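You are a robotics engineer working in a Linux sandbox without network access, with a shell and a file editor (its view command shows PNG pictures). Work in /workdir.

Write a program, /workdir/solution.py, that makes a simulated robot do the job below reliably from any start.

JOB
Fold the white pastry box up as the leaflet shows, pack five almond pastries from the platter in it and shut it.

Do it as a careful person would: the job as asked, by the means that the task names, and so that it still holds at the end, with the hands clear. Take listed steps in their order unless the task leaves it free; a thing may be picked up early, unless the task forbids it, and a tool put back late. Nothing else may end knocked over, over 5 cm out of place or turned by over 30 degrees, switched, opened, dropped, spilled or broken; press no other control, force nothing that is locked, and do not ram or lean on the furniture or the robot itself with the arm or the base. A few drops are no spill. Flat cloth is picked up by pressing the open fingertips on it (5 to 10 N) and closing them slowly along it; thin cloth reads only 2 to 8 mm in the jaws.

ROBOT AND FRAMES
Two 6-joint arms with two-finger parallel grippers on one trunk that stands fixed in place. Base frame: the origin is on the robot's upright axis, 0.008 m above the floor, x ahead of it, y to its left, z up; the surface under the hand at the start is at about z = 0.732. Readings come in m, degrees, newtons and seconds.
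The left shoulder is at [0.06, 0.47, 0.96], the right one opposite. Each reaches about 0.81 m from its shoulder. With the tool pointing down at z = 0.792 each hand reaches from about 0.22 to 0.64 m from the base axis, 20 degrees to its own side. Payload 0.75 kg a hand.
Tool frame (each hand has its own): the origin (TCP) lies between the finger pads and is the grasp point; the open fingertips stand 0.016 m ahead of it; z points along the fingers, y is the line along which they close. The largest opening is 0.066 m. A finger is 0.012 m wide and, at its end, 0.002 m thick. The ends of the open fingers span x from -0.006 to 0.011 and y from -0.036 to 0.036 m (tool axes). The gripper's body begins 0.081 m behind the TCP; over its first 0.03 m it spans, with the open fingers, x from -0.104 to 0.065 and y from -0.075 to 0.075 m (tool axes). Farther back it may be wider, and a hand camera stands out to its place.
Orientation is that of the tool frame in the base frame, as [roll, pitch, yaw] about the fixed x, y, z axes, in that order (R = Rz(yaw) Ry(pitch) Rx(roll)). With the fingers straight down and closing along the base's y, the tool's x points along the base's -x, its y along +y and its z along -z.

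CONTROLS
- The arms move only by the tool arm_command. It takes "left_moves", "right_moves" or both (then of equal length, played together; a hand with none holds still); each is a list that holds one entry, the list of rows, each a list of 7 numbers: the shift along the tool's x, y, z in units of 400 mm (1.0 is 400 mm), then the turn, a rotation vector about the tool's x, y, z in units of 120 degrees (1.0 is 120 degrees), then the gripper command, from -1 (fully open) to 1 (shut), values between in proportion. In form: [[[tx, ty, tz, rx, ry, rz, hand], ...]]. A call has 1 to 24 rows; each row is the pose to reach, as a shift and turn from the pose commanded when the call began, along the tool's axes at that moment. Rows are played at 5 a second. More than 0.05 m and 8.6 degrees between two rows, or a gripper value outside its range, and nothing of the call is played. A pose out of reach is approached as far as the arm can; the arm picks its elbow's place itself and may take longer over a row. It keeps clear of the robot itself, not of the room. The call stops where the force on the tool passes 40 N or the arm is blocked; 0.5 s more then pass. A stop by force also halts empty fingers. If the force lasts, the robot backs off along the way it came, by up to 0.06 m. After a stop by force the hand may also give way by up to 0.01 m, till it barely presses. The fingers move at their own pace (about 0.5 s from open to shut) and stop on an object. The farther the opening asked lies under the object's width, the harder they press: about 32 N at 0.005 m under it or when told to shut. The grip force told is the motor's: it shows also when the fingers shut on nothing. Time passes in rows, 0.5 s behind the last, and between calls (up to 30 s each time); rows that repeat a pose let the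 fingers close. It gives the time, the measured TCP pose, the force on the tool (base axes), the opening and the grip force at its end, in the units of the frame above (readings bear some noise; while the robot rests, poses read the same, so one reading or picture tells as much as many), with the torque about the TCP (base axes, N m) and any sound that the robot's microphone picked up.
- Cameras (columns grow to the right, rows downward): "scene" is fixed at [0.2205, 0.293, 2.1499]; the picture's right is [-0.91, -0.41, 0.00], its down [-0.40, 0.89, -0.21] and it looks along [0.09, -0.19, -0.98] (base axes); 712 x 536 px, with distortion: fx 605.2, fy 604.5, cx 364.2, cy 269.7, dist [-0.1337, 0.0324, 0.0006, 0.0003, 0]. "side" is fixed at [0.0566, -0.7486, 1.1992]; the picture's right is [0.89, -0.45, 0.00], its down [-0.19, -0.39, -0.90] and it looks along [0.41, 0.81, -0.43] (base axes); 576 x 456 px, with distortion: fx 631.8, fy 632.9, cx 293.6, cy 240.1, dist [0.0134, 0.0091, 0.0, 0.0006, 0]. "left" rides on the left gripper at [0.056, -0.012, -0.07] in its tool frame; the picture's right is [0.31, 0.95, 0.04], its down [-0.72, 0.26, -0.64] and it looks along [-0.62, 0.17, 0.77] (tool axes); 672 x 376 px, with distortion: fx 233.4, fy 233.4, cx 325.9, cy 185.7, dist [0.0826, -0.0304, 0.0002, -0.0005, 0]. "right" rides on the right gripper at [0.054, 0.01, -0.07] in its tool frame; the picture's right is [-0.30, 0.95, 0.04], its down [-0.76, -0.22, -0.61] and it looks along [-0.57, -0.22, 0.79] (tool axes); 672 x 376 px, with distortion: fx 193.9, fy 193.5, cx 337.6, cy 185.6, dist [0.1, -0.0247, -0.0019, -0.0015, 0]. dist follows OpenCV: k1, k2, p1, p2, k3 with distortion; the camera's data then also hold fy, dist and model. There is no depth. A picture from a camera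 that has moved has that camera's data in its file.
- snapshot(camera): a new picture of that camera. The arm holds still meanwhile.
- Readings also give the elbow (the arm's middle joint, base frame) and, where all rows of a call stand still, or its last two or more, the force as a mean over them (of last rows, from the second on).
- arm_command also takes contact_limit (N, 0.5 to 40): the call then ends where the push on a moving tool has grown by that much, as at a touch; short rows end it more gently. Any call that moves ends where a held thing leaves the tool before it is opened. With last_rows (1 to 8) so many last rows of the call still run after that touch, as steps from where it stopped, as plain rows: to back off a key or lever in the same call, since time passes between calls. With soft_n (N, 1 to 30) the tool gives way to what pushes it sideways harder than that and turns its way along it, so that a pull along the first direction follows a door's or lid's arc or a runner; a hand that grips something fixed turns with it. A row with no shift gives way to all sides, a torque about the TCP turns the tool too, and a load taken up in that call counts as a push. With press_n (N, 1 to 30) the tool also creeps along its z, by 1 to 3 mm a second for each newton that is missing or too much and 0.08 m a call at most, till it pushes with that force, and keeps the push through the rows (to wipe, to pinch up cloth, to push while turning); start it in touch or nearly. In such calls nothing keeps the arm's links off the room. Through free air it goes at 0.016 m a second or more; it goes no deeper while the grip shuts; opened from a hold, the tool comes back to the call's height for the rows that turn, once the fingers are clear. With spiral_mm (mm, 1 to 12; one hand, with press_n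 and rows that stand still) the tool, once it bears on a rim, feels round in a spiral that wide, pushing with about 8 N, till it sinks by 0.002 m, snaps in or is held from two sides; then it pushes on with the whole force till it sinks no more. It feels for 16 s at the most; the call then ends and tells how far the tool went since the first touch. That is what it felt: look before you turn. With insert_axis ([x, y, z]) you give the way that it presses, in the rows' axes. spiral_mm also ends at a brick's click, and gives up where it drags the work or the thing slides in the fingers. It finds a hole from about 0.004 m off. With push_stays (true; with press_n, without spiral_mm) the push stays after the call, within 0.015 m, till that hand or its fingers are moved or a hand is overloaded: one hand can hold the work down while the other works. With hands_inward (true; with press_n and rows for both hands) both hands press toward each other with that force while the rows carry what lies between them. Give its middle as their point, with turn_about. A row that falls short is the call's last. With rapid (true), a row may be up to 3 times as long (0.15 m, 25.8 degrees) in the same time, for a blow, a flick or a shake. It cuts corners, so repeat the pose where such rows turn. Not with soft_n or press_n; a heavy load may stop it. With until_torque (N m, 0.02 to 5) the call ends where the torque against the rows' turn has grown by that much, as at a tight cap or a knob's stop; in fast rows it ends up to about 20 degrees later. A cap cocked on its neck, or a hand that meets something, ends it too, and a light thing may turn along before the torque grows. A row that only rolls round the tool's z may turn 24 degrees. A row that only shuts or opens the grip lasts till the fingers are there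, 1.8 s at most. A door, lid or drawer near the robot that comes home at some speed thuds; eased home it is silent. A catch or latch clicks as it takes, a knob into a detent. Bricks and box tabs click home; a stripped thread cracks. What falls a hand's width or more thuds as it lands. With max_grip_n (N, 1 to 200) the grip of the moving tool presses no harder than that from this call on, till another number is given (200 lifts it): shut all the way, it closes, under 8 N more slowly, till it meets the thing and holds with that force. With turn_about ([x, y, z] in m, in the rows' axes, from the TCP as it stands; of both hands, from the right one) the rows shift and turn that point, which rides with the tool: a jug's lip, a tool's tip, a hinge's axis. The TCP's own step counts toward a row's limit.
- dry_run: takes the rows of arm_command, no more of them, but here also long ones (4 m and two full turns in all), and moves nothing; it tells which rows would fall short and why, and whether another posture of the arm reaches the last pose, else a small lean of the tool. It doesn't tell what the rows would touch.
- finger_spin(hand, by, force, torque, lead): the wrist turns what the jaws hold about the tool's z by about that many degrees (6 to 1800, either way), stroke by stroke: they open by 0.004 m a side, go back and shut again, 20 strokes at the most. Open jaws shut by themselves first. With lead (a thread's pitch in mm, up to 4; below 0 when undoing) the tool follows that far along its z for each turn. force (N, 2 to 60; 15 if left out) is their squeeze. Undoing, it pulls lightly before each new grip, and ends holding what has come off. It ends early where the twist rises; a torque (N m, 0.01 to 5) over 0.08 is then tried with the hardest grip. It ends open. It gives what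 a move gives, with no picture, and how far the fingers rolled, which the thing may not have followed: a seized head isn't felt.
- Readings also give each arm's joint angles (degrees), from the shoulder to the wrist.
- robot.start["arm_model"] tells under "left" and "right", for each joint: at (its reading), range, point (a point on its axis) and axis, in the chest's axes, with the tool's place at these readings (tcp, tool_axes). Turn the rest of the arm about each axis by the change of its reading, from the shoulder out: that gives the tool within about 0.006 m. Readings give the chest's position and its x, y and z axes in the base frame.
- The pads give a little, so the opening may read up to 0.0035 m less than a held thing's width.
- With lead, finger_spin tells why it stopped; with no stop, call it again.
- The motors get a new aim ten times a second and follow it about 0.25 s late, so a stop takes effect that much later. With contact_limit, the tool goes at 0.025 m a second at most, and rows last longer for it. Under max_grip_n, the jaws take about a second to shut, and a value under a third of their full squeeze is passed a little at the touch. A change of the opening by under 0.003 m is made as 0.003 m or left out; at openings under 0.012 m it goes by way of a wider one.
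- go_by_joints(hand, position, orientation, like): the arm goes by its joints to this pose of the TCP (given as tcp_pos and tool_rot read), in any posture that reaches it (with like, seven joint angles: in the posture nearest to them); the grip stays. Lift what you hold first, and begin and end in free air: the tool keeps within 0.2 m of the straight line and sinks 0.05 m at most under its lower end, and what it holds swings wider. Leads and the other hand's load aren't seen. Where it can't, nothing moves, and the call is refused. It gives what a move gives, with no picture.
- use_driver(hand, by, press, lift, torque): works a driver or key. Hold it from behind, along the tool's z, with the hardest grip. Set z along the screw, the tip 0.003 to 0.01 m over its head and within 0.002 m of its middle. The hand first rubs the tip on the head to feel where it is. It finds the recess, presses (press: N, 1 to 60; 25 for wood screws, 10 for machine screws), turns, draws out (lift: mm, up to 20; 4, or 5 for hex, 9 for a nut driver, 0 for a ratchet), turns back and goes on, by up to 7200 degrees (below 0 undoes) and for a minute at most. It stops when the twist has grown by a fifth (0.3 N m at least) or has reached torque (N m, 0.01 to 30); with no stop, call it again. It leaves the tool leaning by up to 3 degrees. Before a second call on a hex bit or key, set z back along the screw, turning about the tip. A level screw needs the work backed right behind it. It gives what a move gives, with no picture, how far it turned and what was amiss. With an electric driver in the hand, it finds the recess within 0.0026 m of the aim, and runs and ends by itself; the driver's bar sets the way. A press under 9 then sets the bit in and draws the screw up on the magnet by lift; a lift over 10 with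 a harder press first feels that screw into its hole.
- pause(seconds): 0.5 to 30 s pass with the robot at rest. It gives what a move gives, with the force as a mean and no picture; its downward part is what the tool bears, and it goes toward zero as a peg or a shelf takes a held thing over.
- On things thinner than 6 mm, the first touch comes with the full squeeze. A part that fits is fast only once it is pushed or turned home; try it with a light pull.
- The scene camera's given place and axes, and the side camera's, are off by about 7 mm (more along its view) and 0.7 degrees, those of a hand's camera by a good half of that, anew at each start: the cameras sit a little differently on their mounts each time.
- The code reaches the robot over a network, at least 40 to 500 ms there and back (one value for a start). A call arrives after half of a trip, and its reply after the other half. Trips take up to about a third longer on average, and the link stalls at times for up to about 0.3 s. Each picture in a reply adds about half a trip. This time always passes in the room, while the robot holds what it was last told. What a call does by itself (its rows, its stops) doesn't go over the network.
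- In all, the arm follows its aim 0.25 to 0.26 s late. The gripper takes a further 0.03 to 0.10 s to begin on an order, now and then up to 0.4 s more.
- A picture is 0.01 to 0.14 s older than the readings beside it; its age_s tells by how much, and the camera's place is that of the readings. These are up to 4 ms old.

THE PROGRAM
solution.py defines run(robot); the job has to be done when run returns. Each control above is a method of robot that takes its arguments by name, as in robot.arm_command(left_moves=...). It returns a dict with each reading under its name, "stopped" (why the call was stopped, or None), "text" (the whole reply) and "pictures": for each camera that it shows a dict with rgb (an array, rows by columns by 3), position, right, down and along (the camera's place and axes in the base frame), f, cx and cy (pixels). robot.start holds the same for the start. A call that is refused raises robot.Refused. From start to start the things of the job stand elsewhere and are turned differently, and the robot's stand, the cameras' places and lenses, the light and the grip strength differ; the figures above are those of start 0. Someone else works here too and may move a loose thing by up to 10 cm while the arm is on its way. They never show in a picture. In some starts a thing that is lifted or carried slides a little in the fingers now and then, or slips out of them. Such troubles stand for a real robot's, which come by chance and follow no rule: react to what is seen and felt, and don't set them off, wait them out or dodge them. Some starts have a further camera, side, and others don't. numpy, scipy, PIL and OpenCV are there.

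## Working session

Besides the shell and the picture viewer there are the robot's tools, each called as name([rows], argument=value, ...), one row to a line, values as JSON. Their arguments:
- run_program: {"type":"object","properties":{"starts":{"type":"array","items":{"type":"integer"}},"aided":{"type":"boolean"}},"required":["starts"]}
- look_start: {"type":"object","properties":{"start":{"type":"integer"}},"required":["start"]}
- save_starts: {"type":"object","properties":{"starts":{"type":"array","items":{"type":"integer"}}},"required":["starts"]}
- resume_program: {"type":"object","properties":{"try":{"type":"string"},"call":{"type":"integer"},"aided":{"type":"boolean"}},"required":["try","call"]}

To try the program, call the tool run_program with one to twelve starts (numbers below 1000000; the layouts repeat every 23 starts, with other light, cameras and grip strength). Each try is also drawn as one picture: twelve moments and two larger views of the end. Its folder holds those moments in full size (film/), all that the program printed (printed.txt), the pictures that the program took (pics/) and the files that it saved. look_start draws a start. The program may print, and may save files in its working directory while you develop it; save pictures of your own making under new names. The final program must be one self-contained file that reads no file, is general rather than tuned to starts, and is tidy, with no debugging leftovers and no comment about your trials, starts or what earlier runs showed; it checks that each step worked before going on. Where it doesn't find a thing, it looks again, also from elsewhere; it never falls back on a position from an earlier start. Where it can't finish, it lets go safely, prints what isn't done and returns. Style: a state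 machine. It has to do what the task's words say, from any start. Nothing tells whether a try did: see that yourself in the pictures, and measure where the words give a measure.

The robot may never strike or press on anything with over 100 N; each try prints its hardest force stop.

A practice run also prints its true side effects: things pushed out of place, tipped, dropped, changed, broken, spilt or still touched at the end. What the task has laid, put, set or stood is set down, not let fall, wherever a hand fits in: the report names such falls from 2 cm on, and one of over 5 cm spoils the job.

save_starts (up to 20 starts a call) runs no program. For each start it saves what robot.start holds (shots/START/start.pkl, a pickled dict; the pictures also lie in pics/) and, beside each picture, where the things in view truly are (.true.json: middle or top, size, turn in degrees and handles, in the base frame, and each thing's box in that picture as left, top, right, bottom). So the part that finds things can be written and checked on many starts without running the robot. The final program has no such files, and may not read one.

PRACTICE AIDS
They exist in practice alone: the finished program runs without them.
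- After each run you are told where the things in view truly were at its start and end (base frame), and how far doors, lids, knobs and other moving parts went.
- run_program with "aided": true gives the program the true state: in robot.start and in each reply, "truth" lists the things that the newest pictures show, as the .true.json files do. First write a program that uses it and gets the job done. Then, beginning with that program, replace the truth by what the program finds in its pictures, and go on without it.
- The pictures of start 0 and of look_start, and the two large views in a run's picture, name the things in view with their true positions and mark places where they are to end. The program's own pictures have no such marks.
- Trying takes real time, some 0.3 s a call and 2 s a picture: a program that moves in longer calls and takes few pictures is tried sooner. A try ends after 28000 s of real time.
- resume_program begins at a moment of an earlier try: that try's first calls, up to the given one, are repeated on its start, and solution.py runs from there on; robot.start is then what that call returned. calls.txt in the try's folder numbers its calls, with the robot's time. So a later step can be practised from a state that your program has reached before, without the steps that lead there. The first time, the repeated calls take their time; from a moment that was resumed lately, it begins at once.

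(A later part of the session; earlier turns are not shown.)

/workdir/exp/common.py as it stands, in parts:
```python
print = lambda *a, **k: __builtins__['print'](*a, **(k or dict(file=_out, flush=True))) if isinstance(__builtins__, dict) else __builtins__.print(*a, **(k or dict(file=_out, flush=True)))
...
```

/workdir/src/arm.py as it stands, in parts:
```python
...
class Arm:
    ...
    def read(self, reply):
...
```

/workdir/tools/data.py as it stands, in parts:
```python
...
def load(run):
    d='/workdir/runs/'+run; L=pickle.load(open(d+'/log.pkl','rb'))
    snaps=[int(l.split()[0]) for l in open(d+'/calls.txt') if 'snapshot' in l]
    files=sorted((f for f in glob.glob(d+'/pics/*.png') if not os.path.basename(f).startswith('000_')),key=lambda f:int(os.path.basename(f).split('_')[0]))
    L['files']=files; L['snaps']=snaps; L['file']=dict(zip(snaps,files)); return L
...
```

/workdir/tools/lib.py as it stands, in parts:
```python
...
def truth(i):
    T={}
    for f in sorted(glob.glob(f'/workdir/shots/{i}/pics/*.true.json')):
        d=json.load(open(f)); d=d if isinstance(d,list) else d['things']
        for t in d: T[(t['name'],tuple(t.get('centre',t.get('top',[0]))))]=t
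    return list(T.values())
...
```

```bash
cd /workdir && sed -n 1,330p src/fold.py
```

```text
SHUTTING_LINE = -0.045


def straddle(H, inner, tilt, gap, along=0.0):
    """Fingers across a crease H: the inner fingertip at (y, z) = inner, the closing line raised by tilt."""
    y, z = vec(0, cos(tilt), sin(tilt)), vec(0, sin(tilt), -cos(tilt))
    return H @ frame(tool_axes(z, y), vec(along, *inner) + y * gap / 2)


def swung(H, degrees):
    """The motion that turns things about a crease."""
    return about(H[:3, 3], H[:3, 0], degrees)


def opening(slant, depth):
    """Finger gap round a panel that meets the closing line at `slant`, its edge `depth` up the outer finger."""
    return max(CARD, (depth * cos(slant) + CARD) / sin(slant) - 0.096 * depth)


def span(a, b, step):
    """From a (left out) to b in steps no longer than step."""
    return np.linspace(a, b, int(np.ceil(abs(b - a) / step - 1e-6)) + 1)[1:]


class Folder(Watcher):
    """The folds of the box."""

    def __init__(self, robot):
        super().__init__(robot)
        self.lifts = collections.defaultdict(lambda: itertools.cycle(((-2.1, 7), (-3.0, 8), (-2.5, 10), (-1.5, 7))))

    def check_grip(self, arm, name, least=0.0008, most=0.008):
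        if not least < arm.gap < most:
            raise Trouble(f"the {name} is not between the fingers")

    def lift_ear(self, name):
        """Press beside the crease with one finger and raise the ear's end with the other, a little differently each time."""
        arm, H, length = self.left, self.box.crease(name), PANELS[name].length
        gap, inner, top, (start, squeeze) = length + 0.005, (-0.005, HALF), 46, next(self.lifts[name])
        H = shift(np.copysign(0.008, -PANELS[name].flat[0, 3]) * self.box.pose[:3, 0]) @ H
        frames = [straddle(H, inner, tilt, gap) for tilt in (start, top)]
        path = self.approach(Task(arm, frames, OPEN)).to(straddle(H, (-0.006, 0.012), start, OPEN), step=0.02)
        path.to(straddle(H, (-0.006, HALF + 0.001), start, OPEN), step=0.004)
        path.to(straddle(H, (-0.006, HALF), start, OPEN), push=-2 * UP).to().to(frames[0], gap).to()
        self.play(path.to(push=-13 * UP).to(gap=gap - 0.012).to(rows=5), max_grip_n=squeeze); self.note('caught', arm)
        self.check_grip(arm, name, length - 0.005, OPEN)
        inset, path = arm.gap + 0.001 - length, Path(arm)
        for tilt in span(start, top, 3.5):
            inner = (-inset - 0.004 * tilt / top, HALF)
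            path.to(straddle(H, inner, tilt, arm.gap), push=-14 * UP - 4 * H[:3, 1])
        self.play(path)
        self.note('lifted', arm)
        path = Path(arm)
        for tilt in span(top, 24, 6):
            path.to(straddle(H, inner, tilt, arm.gap), push=-8 * UP)
        self.play(path.to(straddle(H, inner, 24, OPEN), OPEN, push=0, rows=2), max_grip_n=200)
        self.withdraw(arm)
        self.box.angles[name] = 20

    def raise_by_ear(self, side, top=54):
        """Take the raised back ear across its width and turn the side up with it."""
        arm, H, width = self.left, self.box.crease(side + " side"), 0.0454
        along = apply(inv(H) @ self.box.panel(side + " back ear"), (0, 0.029, 0))[0]
        F = straddle(H, (0.0023, HALF), -1, width, along)
        path = self.approach(Task(arm, [F, swung(H, top) @ F], OPEN, 20))
        path.to(shift(0.012 * UP) @ F, step=0.02).to(shift(0.003 * UP) @ F, rows=2)
        path.to(gap=width + 0.002, rows=2).to(F, width - 0.015, push=-3 * UP, rows=3).to(rows=3)
        self.play(path, max_grip_n=22)
        self.check_grip(arm, side + " back ear", 0.037, 0.05)
        path = Path(arm)
        for tilt in span(0, top, 3.5):
            path.to(swung(H, tilt) @ F, push=-8 * UP)
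        self.play(path.to(rows=8))
        self.note('top', arm)
        path = Path(arm)
        for tilt in span(top, top - 22, 6):
            path.to(swung(H, tilt) @ F, push=-3 * UP)
        self.play(path, max_grip_n=200)
        self.withdraw(arm, 0.06)
        self.box.angles[side + " side"] = 25

    def astride(self, name, angle, height, along=0.0):
        """Fingers astride a wall bent to angle, their tips `height` from its crease."""
        H = self.box.crease(name)
        return straddle(H, (height * cos(angle), height * sin(angle)), angle - 90, 0, along)

    def turn_up(self, name, goal, first, room=0.0, along=0.0, hold=3.0, steepest=50):
        """One stroke: close the fingers round a panel's edge, the tool tilted by `first`, and bend it toward goal.

        `room` is how far the crease floats over the table; it is brought down as the fingers close.
        """
        arm, H, angle, length = self.left, self.box.crease(name), self.box.angles[name], PANELS[name].length
        first = max(first, angle - 90)
        depth = min(0.036, (length - 0.004) * sin(angle - first), (length * sin(angle) + room - 0.002) / cos(first))
        shut = 90 if depth > 0.029 else 58

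        def width(slant):
            return opening(slant, depth)

        def holding(tilt, slant):
            a = tilt + slant
            edge = length * vec(cos(a), sin(a)) + HALF * vec(sin(a), -cos(a))
            return straddle(H, edge + depth * vec(sin(tilt), -cos(tilt)), tilt, -width(slant), along)

        slant, last = angle - first, min(steepest, goal - shut + 3)
        start, wide = holding(first, slant), min(OPEN, width(slant) + 0.018)
        path = self.approach(Task(arm, [start, holding(first, shut), holding(last, shut)], wide, 10, 0.05))
        path.to(start @ shift(0, 0.002, -0.004), step=0.015).to().to(start, width(slant), rows=3)
        path.to(push=-7 * UP)
        for s in span(slant, shut, 3.5):
            path.to(holding(first, s), max(0, width(s) - 0.010))
        self.play(path.to(gap=0, rows=2)); self.note('shut', arm)
        self.check_grip(arm, name, most=0.03)
        slant = min(np.arange(slant, 91), key=lambda s: abs(width(s) - arm.gap - 0.001) - s * 1e-7)
        path = Path(arm).to(holding(first, slant), step=0.004)
        for tilt in span(first, last, 3.5):
            path.to(holding(tilt, slant))
        self.play(path); self.note(f'top {slant:.0f}', arm)
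        self.take(self.robot.pause(seconds=hold))
        path = Path(arm)
        for tilt in span(last, max(-10, 0.58 * (last + slant) - slant), 6):
            path.to(holding(tilt, slant), push=-2 * UP)
        self.play(path)
        self.withdraw(arm, min(OPEN, arm.gap + 0.022), by=0.05)
        self.box.angles[name] = 0.57 * (last + slant)

    def twist_ear(self, name, goal=158, hold=10):
        """The right hand pins the flat front flap; the left pinches an ear of a standing side and swings it in."""
        arm, H, angle = self.left, self.box.crease(name), self.box.angles[name]
        up = np.copysign(1, H[2, 0])
        F = H @ frame(tool_axes((-up, 0, 0), UP), (0.004 * up, 0.034, 0))
        pinning = Task(self.right, [self.pin(0.05 if name == "near front ear" else -0.05, -0.175)], 0.05, (30, 40, 50), 0.04)
        twisting = Task(arm, [swung(H, a) @ F for a in (angle, max(angle, 65), goal)], 0.025, 20, 0.04, partner=pinning)
        self.make_room(pinning, twisting)
        self.press(pinning, 15)
        self.play(self.approach(twisting, alone=False).to(twisting.frames[1], step=0.015).to(gap=0, rows=3).to())
        self.check_grip(arm, name)
        path = Path(arm).to(push=-5 * UP)
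        for a in span(angle, goal, 7):
            path.to(swung(H, a) @ F)
        self.play(path); self.note('twisted', arm, self.right)
        self.take(self.robot.pause(seconds=hold))
        path = Path(arm)
        for a in span(goal, 0.55 * goal, 7):
            path.to(swung(H, a) @ F)
        self.play(path)
        self.withdraw(arm, 0.022, by=0.04)
        self.withdraw(self.right)
        self.box.angles[name] = 0.53 * goal

    def drag(self, *poses):
        """Move the box through these poses: by a side wall or, while it is flat, with the fingertips on its floor."""
        self.drags += 1
        moves = [pose @ inv(self.box.pose) for pose in (self.box.pose, *poses)]
        self.tow(moves) if self.box.standing_sides else self.slide(moves)
        self.box.pose = poses[-1]

    def slide(self, moves):
        starts = [straddle(self.box.pose, (v - 0.03, HALF), 0, 0.06, u) for u, v in ((0, 0.05), (-0.05, 0.05), (0.05, 0.05))]
        options = [Task(self.left, [move @ start for move in moves], 0.06, 30, 0.07, False) for start in starts]
        task = max(options, key=lambda task: self.choose(task)[0] - 0.05 * options.index(task))
        self.press(task, 10)
        path = Path(self.left)
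        for A, B in zip(task.frames[1:], task.frames[2:]):
            path.to(push=6 * unit(B[:3, 3] - A[:3, 3] - 1e-4 * UP) - 10 * UP).to(B, step=0.008)
        self.play(path.to()); self.note('dragged', self.left)
        self.withdraw(self.left, by=0.07)

    def tow(self, moves):
        arm, box, options = self.left, self.box, []
        for name in box.standing_sides:
            along = apply(inv(box.crease(name)) @ box.pose, (0, 0.045 if box.angles["back"] < 15 else -0.04, 0))[0]
            start = self.astride(name, box.angles[name], 0.032, along)
            options.append(Task(arm, [move @ start for move in moves], 0.03, 20, 0.05, False))
        task = max(options, key=lambda task: self.choose(task)[0])
        self.play(self.approach(task, alone=False).to(task.frames[1], step=0.015).to(gap=0, rows=3).to())
        self.check_grip(arm, "side wall")
        path = Path(arm)
        for F in task.frames[1:]:
            path.to(shift(0.007 * UP) @ F, step=0.01, degrees=2.5, rows=2)
        self.play(path.to(task.frames[-1], rows=2)); self.note('towed', arm)
        self.withdraw(arm, 0.025, by=0.05)

    def raise_front(self):
        """The left hand lifts the box by its near side, the right gets under the front flap and stands it up."""
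        left, right, box = self.left, self.right, self.box
        hold = self.astride("near side", box.angles["near side"], 0.015, 0.0)
        lifted = swung(box.panel("flap") @ shift(0, PANELS["flap"].length, 0), -5) @ hold
        H = box.crease("front")

        def pushing(out, height):
            return straddle(H, (out, height), 0, 0, 0.07) @ frame(turn(UP, 90))

        arc = [pushing(0.103 * cos(a) - 0.010, 0.103 * sin(a) - 0.038) for a in (28, 36, 44, 52, 60)]
        arc += [pushing(0.064 * cos(a) + 0.004, 0.064 * sin(a) - 0.003) for a in (66, 74, 82, 90, 95)]
        before, under = pushing(0.12, 0.006), pushing(0.096, 0.004)
        lifting = Task(left, [hold, lifted], 0.03, 30)
        raising = Task(right, [before, under, *arc], 0, (-25, 25, -35, 35, -45, 45), 0.04, partner=lifting)
        self.make_room(lifting, raising)
        self.play(self.approach(lifting, alone=False).to(hold, step=0.02).to(gap=0, rows=3).to().to(lifted, step=0.008))
        self.check_grip(left, "near side")
        self.play(self.approach(raising, alone=False).to(before, step=0.015).to(under, step=0.008)); self.note('under', left, right)
        self.play(Path(left).to(hold, rows=8).to(push=-8 * UP), Path(right).to(arc[0], rows=8)); self.note('down', left, right)
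        path = Path(right)
        for F in arc[1:]:
            path.to(F, step=0.006)
        self.play(path); self.note('up', left, right)
        self.take(self.robot.pause(seconds=8))
        path = Path(right)
        for a in span(90, 48, 5):
            path.to(pushing(0.064 * cos(a) + 0.004 + 0.02 * max(0, 1 - (a - 48) / 21), 0.064 * sin(a) - 0.003))
        self.play(path)
        self.play(Path(right).to(pushing(0.12, 0.08), step=0.02))
        self.withdraw(left, 0.025)
        box.angles["front"] = 50

    def front_point(self, front, rim, inner, inset=0.0):
        """In the front crease's (y, z): a point on the inner wall's outside, with the creases so bent."""
        box = self.box.bent({"front": front, "rim": rim, "inner": inner})
        return apply(inv(box.crease("front")) @ box.panel("inner"), (0, 0.0476 - inset, -HALF))[1:]

    def pin(self, u, v):
        """Both fingertips on the flat card, side by side across the box."""
        return self.box.pose @ frame(tool_axes(-UP, vec(1, 0, 0)), (u, v, HALF))

    def press(self, task, force):
        F = task.frames[1]
        path = self.approach(task, alone=False).to(shift(0.006 * UP) @ F, step=0.02)
        self.play(path.to(F, push=-force * UP, rows=3).to())

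    def crease_front(self):
        """Press one fingertip on the front wall, close to its top, and bend the inner wall over it with the other finger."""
        arm, H, angles = self.left, self.box.crease("front"), self.box.angles

        def bending(front, rim, inner):
            tip = 0.046 * vec(cos(front), sin(front)) + HALF * vec(-sin(front), cos(front))
            y, z = self.front_point(front, rim, inner) - tip
            tilt = max(-10, np.degrees(np.arctan2(z, y)) - 75)
            gap = y * cos(tilt) + z * sin(tilt) - 0.096 * (z * cos(tilt) - y * sin(tilt))
            return straddle(H, tip, tilt, gap, 0.025), gap

        rest, full, end = vec(*(angles[name] for name in SPRUNG)), (20, 85, 20), (32, 48, 10)
        taut = np.maximum(rest * (0, 1, 1), (24, 14, 12))
        start, gap = bending(*rest)
        frames = [start, *(bending(*bend)[0] for bend in np.linspace(taut, full, 5))]
        path = self.approach(Task(arm, frames, min(OPEN, gap + 0.02), 20, 0.07)).to(start, step=0.015).to(gap=gap, rows=3)
        for t in span(0, 1, 0.1):
            F, gap = bending(*(rest + t * (taut - rest)))
            path.to(F, gap - 0.003 * t, -12 * t * UP)
        self.play(path); self.note('taut', arm)
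        path = Path(arm)
        for bend in np.linspace(taut, full, 22):
            F, gap = bending(*bend)
            path.to(F, gap - 0.005, -16 * UP)
        self.play(path); self.note('creased', arm)
        self.take(self.robot.pause(seconds=10))
        path = Path(arm)
        for k, bend in enumerate(np.linspace(full, end, 10)):
            F, gap = bending(*bend)
            path.to(F, gap - 0.0005 * (9 - k), 1.5 * (k - 9) * UP)
        self.play(path)
        self.withdraw(arm, 0.034, by=0.07)
        angles.update(zip(SPRUNG, end))

    def rolling(self, front, total, height, off=0.0):
        """One fingertip near the inner wall's edge and one `height` up the front wall's outside: the frame and the gap."""
        rim = np.interp(total - front, (0, 58, 105, 180), (0, 48, 82, 76))
        tip = self.front_point(front, rim, total - front - rim, 0.008)
        y, z = height * vec(cos(front), sin(front)) + (HALF + off, 0) - tip
        tilt = np.degrees(np.arctan2(z, y))
        tilt, gap = (tilt, min(OPEN, np.hypot(y, z))) if tilt > -48 else (-48, 0.054)
        return straddle(self.box.crease("front"), tip, tilt, gap), gap

    def lock_front(self):
        """The left hand pins the box; the right stands the front up, rolls the inner wall over and squeezes it home."""
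        arm, angles = self.right, self.box.angles
        front, hook = angles["front"], angles["rim"] + angles["inner"]
        totals = np.maximum.accumulate(np.minimum(185, (front + hook, 72 + hook, 88 + hook, 165)))
        stages = np.c_[(front, max(front, 60), 85, 86), totals, (0.041, 0.041, 0.041, 0.025)]
        frames = [self.rolling(*stage)[0] for stage in [*stages, *((90, total, 0.012) for total in (190, 230, 270))]]
        before = shift(-0.018 * self.box.pose[:3, 1]) @ frames[0]
        pinning = Task(self.left, [self.pin(0, 0.045)], 0.04, (-35,), 0.06)
        task = Task(arm, [before, *frames, self.on_front(6)], 0.05, 30, 0.03, partner=pinning)
        self.make_room(pinning, task)
        self.press(pinning, 18)
        path = self.approach(task, alone=False).to(before, self.rolling(*stages[0])[1], step=0.012).to(frames[0], step=0.008)
        for a, b in zip(stages, stages[1:]):
            for stage in np.linspace(a, b, int(np.abs(b - a).max() / 4) + 3)[1:]:
                path.to(*self.rolling(*stage))
        self.play(path); self.note('stood', arm)
        total = self.roll_over(totals[-1])
        latched = total > 245 and self.latch()
        path = Path(arm).to(push=0)
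        for total in span(min(total, 265), 150, 6):
            path.to(*self.rolling(90, total, np.interp(total, (165, 190), (0.025, 0.013)), 0.003))
        self.play(path); self.note('released', arm)
        self.withdraw(arm, by=0.05)
        self.withdraw(self.left, by=0.08)
        angles.update(LOCKED if latched else SPRUNG)

    def roll_over(self, total):
        """Press and then squeeze the inner wall round, step by step as it gives way; tells how far it has turned."""
        arm, H, force = self.right, self.box.crease("front"), 10
        for _ in range(20):
            goal = min(270, total + 9)
            F, gap = self.rolling(np.interp(goal, (195, 220), (86, 90)), goal, np.interp(goal, (165, 190), (0.025, 0.012)))
            gap = min(gap, arm.gap) - np.interp(total, (185, 205), (0, 0.009)) if total > 185 else gap + 0.003
            self.play(Path(arm).to(F, max(0, gap), -3 * H[:3, 1] - force * UP, rows=3).to())
            if total > 200:
                now = min(range(180, 271), key=lambda a: abs(self.rolling(90, a, 0.012)[1] - arm.gap))
            else:
                y, z = apply(inv(H) @ arm.tips, (0, -arm.gap / 2, 0))[1:] - (-0.001, 0.052)
                now = np.degrees(np.arctan2(z, y)) % 360 + 2
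            self.note(f'{force} N {now:.0f}', arm)
            force = min(24, force + 4) if now < total + 4 else max(8, force - 5)
            total = max(now, 165)
            if total > 259 or total > 245 and force > 19:
                break
        return total

    def latch(self):
        """Squeeze the double wall and rock the fingers, which works the tabs over the floor and into their slots."""
        arm = self.right
        for height in (0.012, 0.012, 0.006, 0.006):
            if arm.tips[2, 3] > self.box.pose[2, 3] + height + 0.003 and height < 0.01:
                self.play(Path(arm).to(self.on_front(0, height, 0.03), 0.03, push=-8 * UP, rows=4).to(rows=3)); self.note('low', arm)
            self.play(Path(arm).to(self.on_front(-4, height), 0, -8 * UP, rows=4).to(self.on_front(-14, height), rows=3).to(rows=2)); self.note('squeezed', arm)
            self.play(Path(arm).to(self.on_front(8, height - 0.002), push=-20 * UP, rows=8).to(rows=4)); self.note('home', arm)
```

```bash
cd /workdir && sed -n 331,600p src/fold.py; cat src/dev.py tools/mock.py exp/all.py
```

```text
            if "click" in self.heard:
                break
        return arm.gap < 0.0115

    def on_front(self, tilt, height=0.007, gap=0.0097):
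        """Fingers astride the double front wall, the outer one on its outside."""
        return straddle(self.box.crease("front"), (HALF, height), tilt, -gap)

    def seat_front(self):
        """Press on top of the front wall so that its tabs go right into their slots."""
        F = self.pin(0, -0.0868) @ shift(0, 0, -0.051)
        task = Task(self.left, [F], 0.06, 20, 0.03)
        self.make_room(task)
        self.press(task, 10); self.note('top', self.left)
        self.play(Path(self.left).to(push=-18 * UP, rows=2).to(rows=3).to(push=-26 * UP, rows=2).to(rows=6)); self.note('top', self.left)
        self.withdraw(self.left, by=0.04)

    def holding_front(self, *poses):
        """The task of holding the front wall while the box goes through these poses."""
        frames = [pose @ inv(self.box.pose) @ self.on_front(-5 if pose[2, 1] > 0.05 else 6) for pose in poses]
        return Task(self.right, frames, 0.03, (20, -20), 0.06 * (poses[0][2, 1] < 0.05), False)

    def take_front(self, *poses):
        """Grip the double front wall with the right hand, so that it can bring the box to these poses."""
        path = self.approach(self.holding_front(self.box.pose, *poses), alone=False)
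        path.to(shift(0.055 * UP) @ self.on_front(0)).to().to(self.on_front(0), step=0.012)
        self.play(path.to(push=-3 * UP).to(gap=0, rows=3).to().to(push=-10 * UP)); self.note('pinch', self.right)
        self.check_grip(self.right, "front wall", 0.005, 0.014)

    def carry(self, pose):
        """With the front wall in the right hand, slide the box and tip it on its front edge."""
        tilts = [-5 if T[2, 1] > 0.05 else 6 for T in (self.box.pose, pose)]
        path = Path(self.right).to(self.on_front(min(tilts)), push=-9 * UP, degrees=4)
        self.box.pose = pose
        self.play(path.to(self.on_front(min(tilts)), step=0.008, degrees=3).to(self.on_front(tilts[1]), degrees=4).to())

    def round_edge(self, name, tilt, slant, depth=0.031):
        """Fingers round the edge of a wing or the flap, which meets the closing line at `slant`."""
        H, a = self.box.crease(name), tilt + slant
        edge = PANELS[name].length * vec(cos(a), sin(a)) + HALF * vec(sin(a), -cos(a))
        along = apply(inv(H) @ self.box.panel("lid"), (0, 0.1, 0))[0]
        return straddle(H, edge + depth * vec(sin(tilt), -cos(tilt)), tilt, -opening(slant, depth), along)

    def plan_aloft(self, name, goal):
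        H, angle = self.box.crease(name), self.box.angles[name]
        wide = straddle(H, (0.002, 0.006), angle - 30, OPEN, apply(inv(H) @ self.box.panel("lid"), (0, 0.1, 0))[0])
        frames = [self.round_edge(name, *grip) for grip in ((angle - 50, 50), (angle - 50, 90), (goal - 87, 90))]
        return Task(self.left, [wide, *frames], OPEN, 40, 0.045 * H[:3, 2])

    def present(self, flat, tips, *tasks):
        """Carry the box near the pose `flat`, tipped by an angle within `tips`, to where these tasks are easy."""
        def place(x, y, yaw, tip):
            return shift(x / 1000, y / 1000, 0) @ flat @ about(FOOT, UP, yaw / 3) @ about(FOOT, (1, 0, 0), tip / 2)

        def passable(pose):
            return arm.margin(arm.angles(self.holding_front(pose).frames[1] @ arm.grasp)) > 2

        arm = self.right
        holding = Task(arm, [self.on_front(-5 if tips[0] else 6)], 0.01, 0, 0, False)
        holding.grasps = [(0, arm.grasp)]
        ease, way = self.best_place([holding, *tasks], place, (-80, -120, -90, 2 * tips[0]), (80, 80, 90, 2 * tips[1]), passable)
        if ease < -0.1:
            raise Stuck("there is no room to fold the lid")
        for pose in way:
            self.carry(pose)
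        P('present', round(ease, 1), len(way), I(mm(way[-1][:3, 3])), I(rotvec(way[-1][:3, :3])))

    def fold_lid(self, strokes):
        """The right hand tips the box forward, so that its lid floats, and the left makes these (panel, goal, hold) strokes."""
        flat = self.box.pose
        tipped = [flat @ about(FOOT, UP, yaw) @ about(FOOT, (1, 0, 0), 15) for yaw in (-15, 15)]
        self.make_room(self.holding_front(flat, *tipped))
        self.take_front(*tipped)
        try:
            for name, goal, hold in strokes:
                self.lookout(self.left)
                self.present(flat, (10, 30), self.plan_aloft(name, goal))
                self.see(self.left); self.note('tipped', self.right)
                self.fold_aloft(name, goal, hold)
        finally:
            self.let_go(self.left)
            self.lookout(self.left)
            self.present(flat, (0, 0))
        self.withdraw(self.right, 0.03)

    def fold_aloft(self, name, goal, hold):
        """Close the fingers round a panel of the floating lid and turn it over its crease."""
        arm, task, first, last = self.left, self.plan_aloft(name, goal), self.box.angles[name] - 50, goal - 87
        path = self.approach(task, alone=False).to(task.frames[1], step=0.012).to(task.frames[2], opening(50, 0.031), rows=5)
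        for slant in span(50, 90, 3.5):
            path.to(self.round_edge(name, first, slant), max(0, opening(slant, 0.031) - 0.010))
        self.play(path.to(gap=0, rows=2)); self.note('shut', arm, self.right)
        self.check_grip(arm, name, most=0.02)
        path = Path(arm)
        for tilt in span(first, last, 4.5):
            path.to(self.round_edge(name, tilt, 90))
        self.play(path); self.note('top', arm, self.right)
        self.take(self.robot.pause(seconds=hold))
        path = Path(arm)
        for tilt in span(last, 0.58 * goal - 90, 6):
            path.to(self.round_edge(name, tilt, 90))
        self.play(path.to(gap=0.03, rows=3).to().to(path.end[0] @ shift(0, 0, -0.055), step=0.015))
        self.box.angles[name] = 0.55 * goal

    def behind_lid(self, back, lid, reach=0.153, off=0.0):
        """Fingertips on the lid's outside, `reach` from its crease, with the back wall and the lid so bent."""
        point = apply(self.box.bent({"back": back, "lid": lid}).panel("lid"), (0, reach, -HALF - off))
        lean = np.interp(back + lid, (85, 170), (50, 40))
        axes = self.box.pose[:3, :3] @ turn((1, 0, 0), -lean) @ tool_axes(-UP, vec(1, 0, 0))
        return frame(axes, point) @ shift(0.0049 * np.interp(back + lid + lean, (170, 190), (1, -1)), 0, 0)

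    def plan_raising(self, start=21):
        """The tasks of pinning the floor, of lifting the lid by a wing, and of standing it up from `start` on."""
        arm, box, options = self.left, self.box, []
        H = box.crease("back")
        for wing in ("near wing", "far wing"):
            F = self.astride(wing, box.angles[wing], 0.013, apply(inv(box.crease(wing)) @ box.panel("lid"), (0, 0.075, 0))[0])
            F = about(F[:3, 3], H[:3, 0], -33) @ F
            options.append(Task(arm, [F, swung(H, 70 - box.angles["back"]) @ F], 0.03, 0, -0.055 * F[:3, 2]))
        lifting = max(options, key=lambda task: self.choose(task)[0])
        arc = [self.behind_lid(a, 6, off=0.020 * np.tan(np.radians(max(0, 49 - a)))) for a in span(start - 17, 88, 4)]
        arc += [self.behind_lid(90, a) for a in (10, 14, 18, 22)]
        return Task(self.right, [self.pin(0, 0.0)], 0.04, (30,), 0.06), lifting, Task(arm, arc, 0.04, 0, -0.04 * arc[0][:3, 2])

    def lift_lid(self):
        """The right hand pins the floor and the left lifts the lid by a wing."""
        arm, H, (pinning, lifting, _) = self.left, self.box.crease("back"), self.plan_raising()
        start = self.box.angles["back"]
        self.press(pinning, 15)
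        F, path = lifting.frames[1], self.approach(lifting, alone=False)
        self.play(path.to(F, step=0.015).to(gap=0, rows=3).to())
        self.check_grip(arm, "wing")
        path = Path(arm)
        for a in [*span(start, 70, 4), *[70] * 10, *span(70, 32, 4)]:
            path.to(swung(H, a - start) @ F)
        self.play(path); self.note('lifted', arm)
        self.withdraw(arm, 0.025, by=0.05)
        self.withdraw(self.right, by=0.08)
        self.box.angles.update(back=21, lid=4)

    def stand_lid(self):
        """The right hand pins the floor; the left gets behind the lifted lid and stands it up."""
        arm, (pinning, _, standing) = self.left, self.plan_raising(self.box.angles["back"])
        self.press(pinning, 15)
        path = self.approach(standing, alone=False)
        for F in standing.frames[1:]:
            path.to(F, step=0.012)
        self.play(path.to()); self.note('up', arm)
        self.take(self.robot.pause(seconds=10))
        path = Path(arm)
        for a in span(100, 48, 5):
            path.to(self.behind_lid(a, 6))
        self.play(path.to(path.end[0] @ shift(0, 0, -0.05), step=0.02))
        self.withdraw(self.right, by=0.08)
        self.box.angles.update(back=42, lid=8)

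    def before_front(self, v, height):
        """Fingertips side by side, coming from in front of the box."""
        return self.box.pose @ frame(turn((1, 0, 0), 45) @ tool_axes(-UP, vec(1, 0, 0)), (SHUTTING_LINE, v, height)) @ shift(-0.0049, 0, 0)

    def press_over(self, name, goal=160, hold=10):
        """Take a standing wing by its edge and carry that over toward the lid, leaning on it."""
        arm, H, angle = self.left, self.box.crease(name), self.box.angles[name]
        along, reach = apply(inv(H) @ self.box.panel("lid"), (0, 0.1, 0))[0], PANELS[name].length - 0.007

        def holding(a):
            return straddle(H, reach * vec(cos(a), sin(a)), np.interp(a, (50, 90, 145), (-15, 0, 46)), 0, along)

        path = self.approach(Task(arm, [holding(a) for a in (angle, 110, goal)], 0.03, 20, 0.04))
        self.play(path.to(holding(angle), step=0.015).to().to(gap=0, rows=3).to(rows=4), max_grip_n=12)
        self.check_grip(arm, name)
        path = Path(arm).to(push=-8 * UP)
        for a in span(angle, goal, 5):
            path.to(holding(a), push=-np.interp(a, (90, 130), (8, 14)) * UP)
        self.play(path.to()); self.note('over', arm)
        for force in (18, 22, 26):
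            if arm.tips[2, 3] > arm.aim[2, 3] + 0.0015:
                self.play(Path(arm).to(push=-force * UP, rows=2).to()); self.note('more', arm)
        self.take(self.robot.pause(seconds=hold))
        path = Path(arm)
        for a in span(goal, 0.59 * goal, 6):
            path.to(holding(a), push=-np.interp(a, (100, 160), (2, 12)) * UP)
        self.play(path, max_grip_n=200)
        self.withdraw(arm, 0.025, by=0.04)
        self.box.angles[name] = 0.59 * goal

    def on_corner(self, lid, flap, reach=0.025):
        """One fingertip on the lid and the other on its flap, `reach` from the crease: the frame and the gap."""
        box = self.box.bent({"back": 88, "lid": lid + 2, "flap": flap})
        low, high = apply(box.panel("flap"), (SHUTTING_LINE, reach, -HALF)), apply(box.panel("lid"), (SHUTTING_LINE, 0.15, -HALF))
        return frame(tool_axes(np.cross(high - low, box.pose[:3, 0]), high - low), (low + high) / 2), np.linalg.norm(high - low)

    def plan_shutting(self, back=42, lid=8):
        """The tasks of stopping the box at its front, of swinging the lid over, and of tucking the flap in."""
        stop, flap = self.before_front(-0.095, 0.04), self.box.angles["flap"]
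        arc = [self.behind_lid(a, lid, np.interp(a, (45, 90), (0.15, 0.08))) for a in span(back - 12, 90, 4)]
        arc += [self.behind_lid(90, a, np.interp(a, (10, 58), (0.08, 0.06))) for a in span(lid, 58, 3)]
        arc = [shift(SHUTTING_LINE * self.box.pose[:3, 0]) @ F for F in arc]
        backing = frame(arc[-1][:3, :3], apply(self.box.pose, (SHUTTING_LINE, 0.0945, 0.038))) @ shift(0.0049, 0, 0)
        taken, gap = self.on_corner(66, flap)
        coming = [frame(taken[:3, :3], self.on_corner(a, flap)[0][:3, 3]) for a in span(48, 66, 3)]
        return (Task(self.right, [stop], 0.04, 0, -0.03 * stop[:3, 2]),
                Task(self.left, [*arc, backing], 0.04, 0, -0.04 * arc[0][:3, 2], False),
                Task(self.right, [*coming, self.on_corner(78, 103)[0]], gap, 40, 0.012, False))

    def shut_lid(self):
        """The left hand swings the lid over and then backs the box; the right tucks the flap in and presses the lid home."""
        left, right, angles, ahead = self.left, self.right, self.box.angles, self.box.pose[:3, 1]
        stopping, swinging, tucking = self.plan_shutting(angles["back"], angles["lid"])
        (_, *arc, backing), (_, *coming, _) = swinging.frames, tucking.frames
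        self.make_room(stopping, swinging, tucking)
        self.play(self.approach(stopping, alone=False).to(stopping.frames[1], step=0.01))
        path = self.approach(swinging, alone=False)
        for F in arc:
            path.to(F, step=0.012)
        self.play(path.to()); self.note('half', left, right)
        angles.update(back=90, lid=58)
        self.play(Path(right).to(self.before_front(-0.14, 0.07), step=0.02))
        path = self.approach(tucking, alone=False)
        for F in coming:
            path.to(F)
        self.play(path.to(push=-3 * UP)); self.note('taken', left, right)
        path = Path(left).to(shift(0.012 * UP + 0.02 * ahead) @ arc[-1], step=0.012).to(shift(0.025 * (UP + ahead)) @ backing, step=0.015)
        self.play(path.to(shift(0.012 * ahead) @ backing, step=0.012).to(backing, step=0.004).to()); self.note('backed', left, right)
        for lid, bend, force in ((68, 80, 4), (70, 95, 7), (73, 102, 9), (76, 102, 9)):
            self.play(Path(right).to(*self.on_corner(lid, bend), force * ahead - 3 * UP, rows=5).to(), Path(left).to(push=-0.7 * force * ahead, rows=5))
            self.note(f'tuck {lid} {bend}', left, right)

        def on_lid(lid):
            point = apply(inv(self.box.pose) @ self.box.bent({"lid": lid}).panel("lid"), (0, 0.155, -HALF))
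            return straddle(self.box.pose, point[1:], 14, -0.05, SHUTTING_LINE)

        self.play(Path(right).to(on_lid(79), 0.05, -3 * UP, rows=6), Path(left).to(push=0, rows=5)); self.note('off', left, right)
        for a in (83, 87, 90):
            self.play(Path(right).to(on_lid(a), push=-3 * UP, rows=3).to()); self.note(f'down {a}', left, right)
        self.take(self.robot.pause(seconds=10))
        self.play(Path(left).to(shift(0.03 * ahead) @ backing, step=0.01))
        self.withdraw(left, by=0.08); self.note('left off')
        self.withdraw(right, by=0.09)
        angles.update(back=90, lid=90)


import pickle, json, time, traceback
np.set_printoptions(precision=4, suppress=True, linewidth=160)
_out = open('out.txt', 'w')
def P(*a): print(*a, file=_out, flush=True)
def I(x): return ','.join(str(int(round(v))) for v in x)
def mm(x): return (np.asarray(x) * 1000).round(1)

class Spy:
    def __init__(s, robot):
        s.r = robot; s.start = robot.start; s.Refused = robot.Refused; s.n = 0; s.T = {}; s.all = []; s.upd(robot.start)
    def upd(s, o):
        s.o = {**s.__dict__.get("o", {}), **o}; s.now = {}; s.all = o.get('truth') or []
        for t in s.all:
            if 'box' in t['name']: s.T[t['name'][17:]] = t; s.now[t['name'][17:]] = t
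        for k, t in list(s.now.items()):
            side = k.split(' ')[0] + ' side'
            if k.endswith('ear') and side not in s.now and '' in s.T:
                a = np.array(t['axis']); a = a * np.sign(a[2] + 1e-9); y = s.T['']['yaw']
                if a[2] > .1: s.T[side] = dict(now=float(np.degrees(np.arctan2(a[2], (a[0] * cos(y) + a[1] * sin(y)) * (1 if 'right' in k else -1)))))
    def __getattr__(s, name):
        def f(**kw):
            s.n += 1; o = getattr(s.r, name)(**kw); s.upd(o)
            extra = [l for l in o['text'].split('\n') if l and not l.startswith(('stops so', 'time_s', 'left_', 'right_', 'chest', 'left joints', 'right joints'))]
            if extra and name != 'snapshot': P('   !', s.n, *extra)
            return o
        return f
    def box(s):
        t = s.T['']; yaw = t['yaw']
        if 'left side' in s.now and 'right side' in s.now:
            d = np.array(s.now['right side']['pivot']) - s.now['left side']['pivot']; yaw = np.degrees(np.arctan2(d[1], d[0]))
        return frame(turn(UP, yaw), t['centre'])
    def angles(s):
        last = s.__dict__.setdefault('last', {}); new = {k: t['now'] for k, t in sorted(s.T.items()) if abs(t.get('now', 0) - last.get(k, 0)) > 1.4}; last.update(new)
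        return ' '.join(f"{''.join(w[0] for w in k.split())}={a:.0f}" for k, a in new.items())
    def say(s, tag, *arms):
        B = s.box(); b = s.T['']; bs = f"B{I(B[:3,3]*1000)} {b['yaw']:.0f}/{b['tilt']}"
        P(f'{s.n:3d} {tag}', *[f"{a.name[0]}{I((inv(B)@a.tips)[:3,3]*1000)} e{I(B[:3,:3].T@(a.tips[:3,3]-a.aim[:3,3])*1000)} F{I(a.force)} g{a.gap*1000:.0f}/{a.grip:.0f}" for a in arms],
          bs * (bs != s.__dict__.get('bs')), s.angles()); s.bs = bs

def D6(x): return frame(Rotation.from_rotvec(x[:3], degrees=True).as_matrix(), np.array(x[3:]) / 1000)

NAMES = {'front wall': 'front', 'wall top': 'rim', 'inner wall': 'inner', 'back wall': 'back', 'lid': 'lid', 'lid flap': 'flap'}
for _a, _b in (('left', 'near'), ('right', 'far')):
    for _c, _d in (('side', 'side'), ('front ear', 'front ear'), ('back ear', 'back ear'), ('lid wing', 'wing')): NAMES[f'{_a} {_c}'] = f'{_b} {_d}'
def true_box(s, z=None):
    box = Box(s.box(), {NAMES[k]: t['now'] for k, t in s.T.items() if k in NAMES})
    A = [(apply(inv(box.pose), box.crease(NAMES[k])[:3, 3]), t['pivot']) for k, t in s.now.items() if k in NAMES] + [(np.zeros(3), s.T['']['centre'])]
    if len(A) > 3:
        a, b = (np.array([complex(*x[i][:2]) for x in A]) for i in (0, 1))
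        r = ((b - b.mean()) * (a - a.mean()).conj()).sum(); r /= abs(r); c = b.mean() - r * a.mean()
        box.pose = frame(turn(UP, np.degrees(np.angle(r))), (c.real, c.imag, box.pose[2, 3]))
    if z and s.T['']['centre'][2] > z + .006:
        a, b = (np.array([x[i] for x in A]) for i in (0, 1)); R = Rotation.align_vectors(b - b.mean(0), a - a.mean(0))[0].as_matrix()
        box.pose = frame(R, b.mean(0) - R @ a.mean(0))
    elif z: box.pose[2, 3] = z
    return box
"""ideal-kinematics mock: catches python errors only"""
import sys,os,pickle,runpy,json,copy
exec(open('/workdir/tools/lib.py').read())
class Mock:
    class Refused(Exception): pass
    def __init__(s,i):
        s.start=start(i); s.c=chains(s.start); s.T={h:readT(s.start,h)@shift(0,0,-TIP) for h in HANDS}; s.g={h:.066 for h in HANDS}; s.t=0; s.n=0
        d=json.load(open(f'/workdir/shots/{i}/pics/000_scene.true.json')); s.truth=d if isinstance(d,list) else d['things']; s.start['truth']=s.truth
        s.pastries=[t for t in truth(i) if t['name']=='almond pastry']
        for t in s.truth:
            for k,a in json.loads(os.environ.get('A','{}')).items():
                if t['name'].endswith(k): t['now']=a
    def rep(s):
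        s.n+=1; o=dict(stopped=None,text='heard: click, click'*s.x.last.startswith('seat'),truth=s.truth,time_s=s.t)
        for h in HANDS:
            T=s.T[h]; q=s.c[h].inverse(T@shift(0,0,TIP))
            o.update({h+'_tcp_pos':T[:3,3].tolist(),h+'_tool_rot':Rotation.from_matrix(T[:3,:3]).as_euler('xyz',degrees=True).tolist(),h+'_joint angles':np.insert(q,2,0).tolist(),h+'_finger_gap':s.g[h],h+'_finger_force':10.,h+'_ft_force':[0,0,10.],h+'_torque':[0,0,0.]})
        return o
    def arm_command(s,left_moves=None,right_moves=None,**k):
        for h,m in zip(HANDS,(left_moves,right_moves)):
            if m:
                assert len(m[0])<=24; r=np.array(m[0][-1]); n=len(m[0])
                s.T[h]=s.T[h]@frame(Rotation.from_rotvec(r[3:6]*120,degrees=True).as_matrix(),r[:3]*.4); s.g[h]=max((1-r[6])*.033,.03 if s.x.last.startswith('move_p') else .009 if h=='right' and not s.x.last.startswith('raise_f') else .053 if s.x.last.startswith('lift_ear') else .042 if s.x.last.startswith('raise_by') else .002)
        s.t+=n*.2+.8; return s.rep()
    def go_by_joints(s,hand,position,orientation,like=None):
        s.T[hand]=frame(Rotation.from_euler('xyz',orientation,degrees=True).as_matrix(),position); s.t+=2; return s.rep()
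    def pause(s,seconds): s.t+=seconds; return s.rep()
    def snapshot(s,camera): s.t+=.4; return dict(pictures={camera:s.start['pictures'][camera]},text='',stopped=None,truth=s.truth)
if __name__=='__main__':
    d='/tmp/mock'+(sys.argv[1] if len(sys.argv)>1 else ''); os.makedirs(d,exist_ok=True); os.chdir(d); m=Mock(int(sys.argv[1]) if len(sys.argv)>1 else 2)
    runpy.run_path('/workdir/solution.py')['run'](m); print('mock ok',m.n,'calls',round(m.t),'s')
def main(x): x.run()
```

```bash
cd /workdir && cat tools/lib.py tools/data.py tools/mont.py; ls runs/059_start2/pics | grep png | tr '\n' ' '; ls runs | tail -5; python3 -c "
exec(open('tools/lib.py').read())
for t in truth(3):
    if 'box' not in t['name']: print(t)
"
```

```text
import pickle,sys,os
for f in ['base','kin','view','arm','box','room','see','track','watch','fold','pack','job']: exec(open(f'/workdir/src/{f}.py').read())
np.set_printoptions(precision=4, suppress=True, linewidth=160)
def start(i): return pickle.load(open(f'/workdir/shots/{i}/start.pkl','rb'))
def chains(s): return {h:Chain(s['arm_model'][h],frame(np.array(s['chest axes']).T,s['chest position'])) for h in HANDS}
def readT(o,h): return frame(Rotation.from_euler('xyz', o[h + '_tool_rot'], degrees=True).as_matrix(), o[h + '_tcp_pos']) @ shift(0, 0, TIP)
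def readq(o,h): return np.array(o[h+'_joint angles'])[Chain.USED]
import json,glob
def truth(i):
    T={}
    for f in sorted(glob.glob(f'/workdir/shots/{i}/pics/*.true.json')):
        d=json.load(open(f)); d=d if isinstance(d,list) else d['things']
        for t in d: T[(t['name'],tuple(t.get('centre',t.get('top',[0]))))]=t
    return list(T.values())
BOXES=pickle.load(open('/workdir/tools/boxes.pkl','rb'))
exec(open('/workdir/tools/lib.py').read())
def load(run):
    d='/workdir/runs/'+run; L=pickle.load(open(d+'/log.pkl','rb'))
    snaps=[int(l.split()[0]) for l in open(d+'/calls.txt') if 'snapshot' in l]
    files=sorted((f for f in glob.glob(d+'/pics/*.png') if not os.path.basename(f).startswith('000_')),key=lambda f:int(os.path.basename(f).split('_')[0]))
    L['files']=files; L['snaps']=snaps; L['file']=dict(zip(snaps,files)); return L
def getview(L,v):
    cam,call,pose,tr=v[:4]; f=L['file'][call]; assert cam in f,(cam,f)
    j=json.load(open(f[:-4]+'.json')); j['rgb']=cv2.imread(f)[...,::-1]; w=View(j); w.pose=pose; w.raw=j['rgb']
    w.palette=Palette.__new__(Palette); w.palette.wood,w.palette.card=L['palettes'][cam]; w.camera=cam; w.backdrop=backdrop(L) if pose is not None else None; return w
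def backdrop(L):
    if 'backdrop' not in L:
        call=max(c for c in L['snaps'] if c<=L['log'][0]['call']); v=getview(L,('scene',call,None,None)); j=json.load(open(L['file'][call][:-4]+'.json')); j['rgb']=v.raw
        v.pose=View(j).pose@L['scene_mount']; L['backdrop']=Backdrop(v,L['table'],L['things'])
    return L['backdrop']
def overlay(ev,boxes,scale=1):
    im=np.clip(ev.chart.rgb,0,255).astype(np.uint8)[...,::-1].copy(); r=ev.region
    im=(0.75*im+0.25*np.dstack([255*(r>0.5),0*r,255*(r<-0.5)])).astype(np.uint8); im=cv2.resize(im,None,fx=scale,fy=scale)
    for b,c in zip(boxes,((0,255,0),(0,0,255),(255,0,0))):
        for n,T in zip(PANELS,b.frames()): cv2.polylines(im,[np.round(16*((ev.chart.cells(apply(T,PANELS[n].outline))+.5)*scale-.5)).astype(np.int32)],True,c,1,cv2.LINE_AA,4)
    return im[::-1]
def grid(rows,f='/tmp/m.png'):
    rs=[]
    for r in rows:
        h=max(i.shape[0] for i in r); rs.append(np.hstack([np.pad(i,((0,h-i.shape[0]),(0,0),(0,0))) for i in r]))
    w=max(r.shape[1] for r in rs); cv2.imwrite(f,np.vstack([np.pad(r,((0,0),(0,w-r.shape[1]),(0,0))) for r in rs]))
def short(n): return ''.join(w[0] for w in n.split()) if ' ' in n else n
import sys,cv2,numpy as np
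cols=int(sys.argv[1]); w=int(sys.argv[2]); ims=[cv2.imread(f) for f in sys.argv[3:]]
ims=[cv2.resize(i,(w,int(i.shape[0]*w/i.shape[1])),interpolation=cv2.INTER_AREA) for i in ims]; h=max(i.shape[0] for i in ims)
ims=[np.pad(i,((0,h-i.shape[0]),(0,0),(0,0))) for i in ims]
while len(ims)%cols: ims.append(0*ims[0])
cv2.imwrite('/tmp/m.png',np.vstack([np.hstack(ims[k:k+cols]) for k in range(0,len(ims),cols)]))
459_scene.png 460_left.png 461_right.png 465_scene.png 469_scene.png 470_scene.png 476_right.png 480_right.png 482_right.png 485_scene.png 486_scene.png 492_right.png 496_right.png 498_right.png 501_scene.png 502_scene.png 508_right.png 512_right.png 514_right.png 517_scene.png 518_scene.png 524_right.png 528_right.png 530_right.png 533_scene.png 534_scene.png 540_right.png 544_right.png 546_right.png 549_scene.png 550_scene.png 584_scene.png 585_left.png 586_right.png 588_right.png 590_scene.png 060_start1
060_start2
060_start3
060_start4
060_start9
{'name': 'almond pastry', 'centre': [0.402, -0.125, 0.752], 'size': [0.102, 0.036, 0.025], 'yaw': -94.0, 'tilt': 0, 'foot_top_z': [0.739, 0.764], 'box': [294, 311, 349, 372]}
{'name': 'almond pastry', 'centre': [0.475, -0.136, 0.752], 'size': [0.102, 0.036, 0.025], 'yaw': -106.0, 'tilt': 0, 'foot_top_z': [0.739, 0.764], 'box': [353, 302, 398, 362]}
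{'name': 'almond pastry', 'centre': [0.592, -0.171, 0.752], 'size': [0.102, 0.036, 0.025], 'yaw': 74.0, 'tilt': 0, 'foot_top_z': [0.739, 0.764], 'box': [441, 293, 494, 352]}
{'name': 'almond pastry', 'centre': [0.346, -0.122, 0.752], 'size': [0.102, 0.036, 0.025], 'yaw': -92.0, 'tilt': 0, 'foot_top_z': [0.739, 0.764], 'box': [253, 321, 305, 385]}
{'name': 'almond pastry', 'centre': [0.527, -0.161, 0.752], 'size': [0.102, 0.036, 0.025], 'yaw': -97.0, 'tilt': 0, 'foot_top_z': [0.739, 0.764], 'box': [392, 302, 452, 361]}
{'name': 'platter', 'centre': [0.467, -0.145, 0.74], 'size': [0.14, 0.316, 0.01], 'yaw': 84.0, 'tilt': 0, 'foot_top_z': [0.735, 0.745], 'box': [237, 286, 512, 412]}
```

```bash
cd /workdir && python3 tools/mont.py 3 560 runs/059_start2/pics/{476,480,482,524,544,546}_right.png && python3 - <<'E'
exec(open('/workdir/tools/data.py').read())
import os
for r in sorted(os.listdir('/workdir/runs')):
    if r.startswith('060'):
        L=load(r); print(r,len(L['log']),[ (k,e['last']) for k,e in enumerate(L['log']) if 'past' in e['last']])
E
```

```text
Traceback (most recent call last):
  File "<stdin>", line 5, in <module>
  File "<string>", line 3, in load
FileNotFoundError: [Errno 2] No such file or directory: '/workdir/runs/060_start0/log.pkl'
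```

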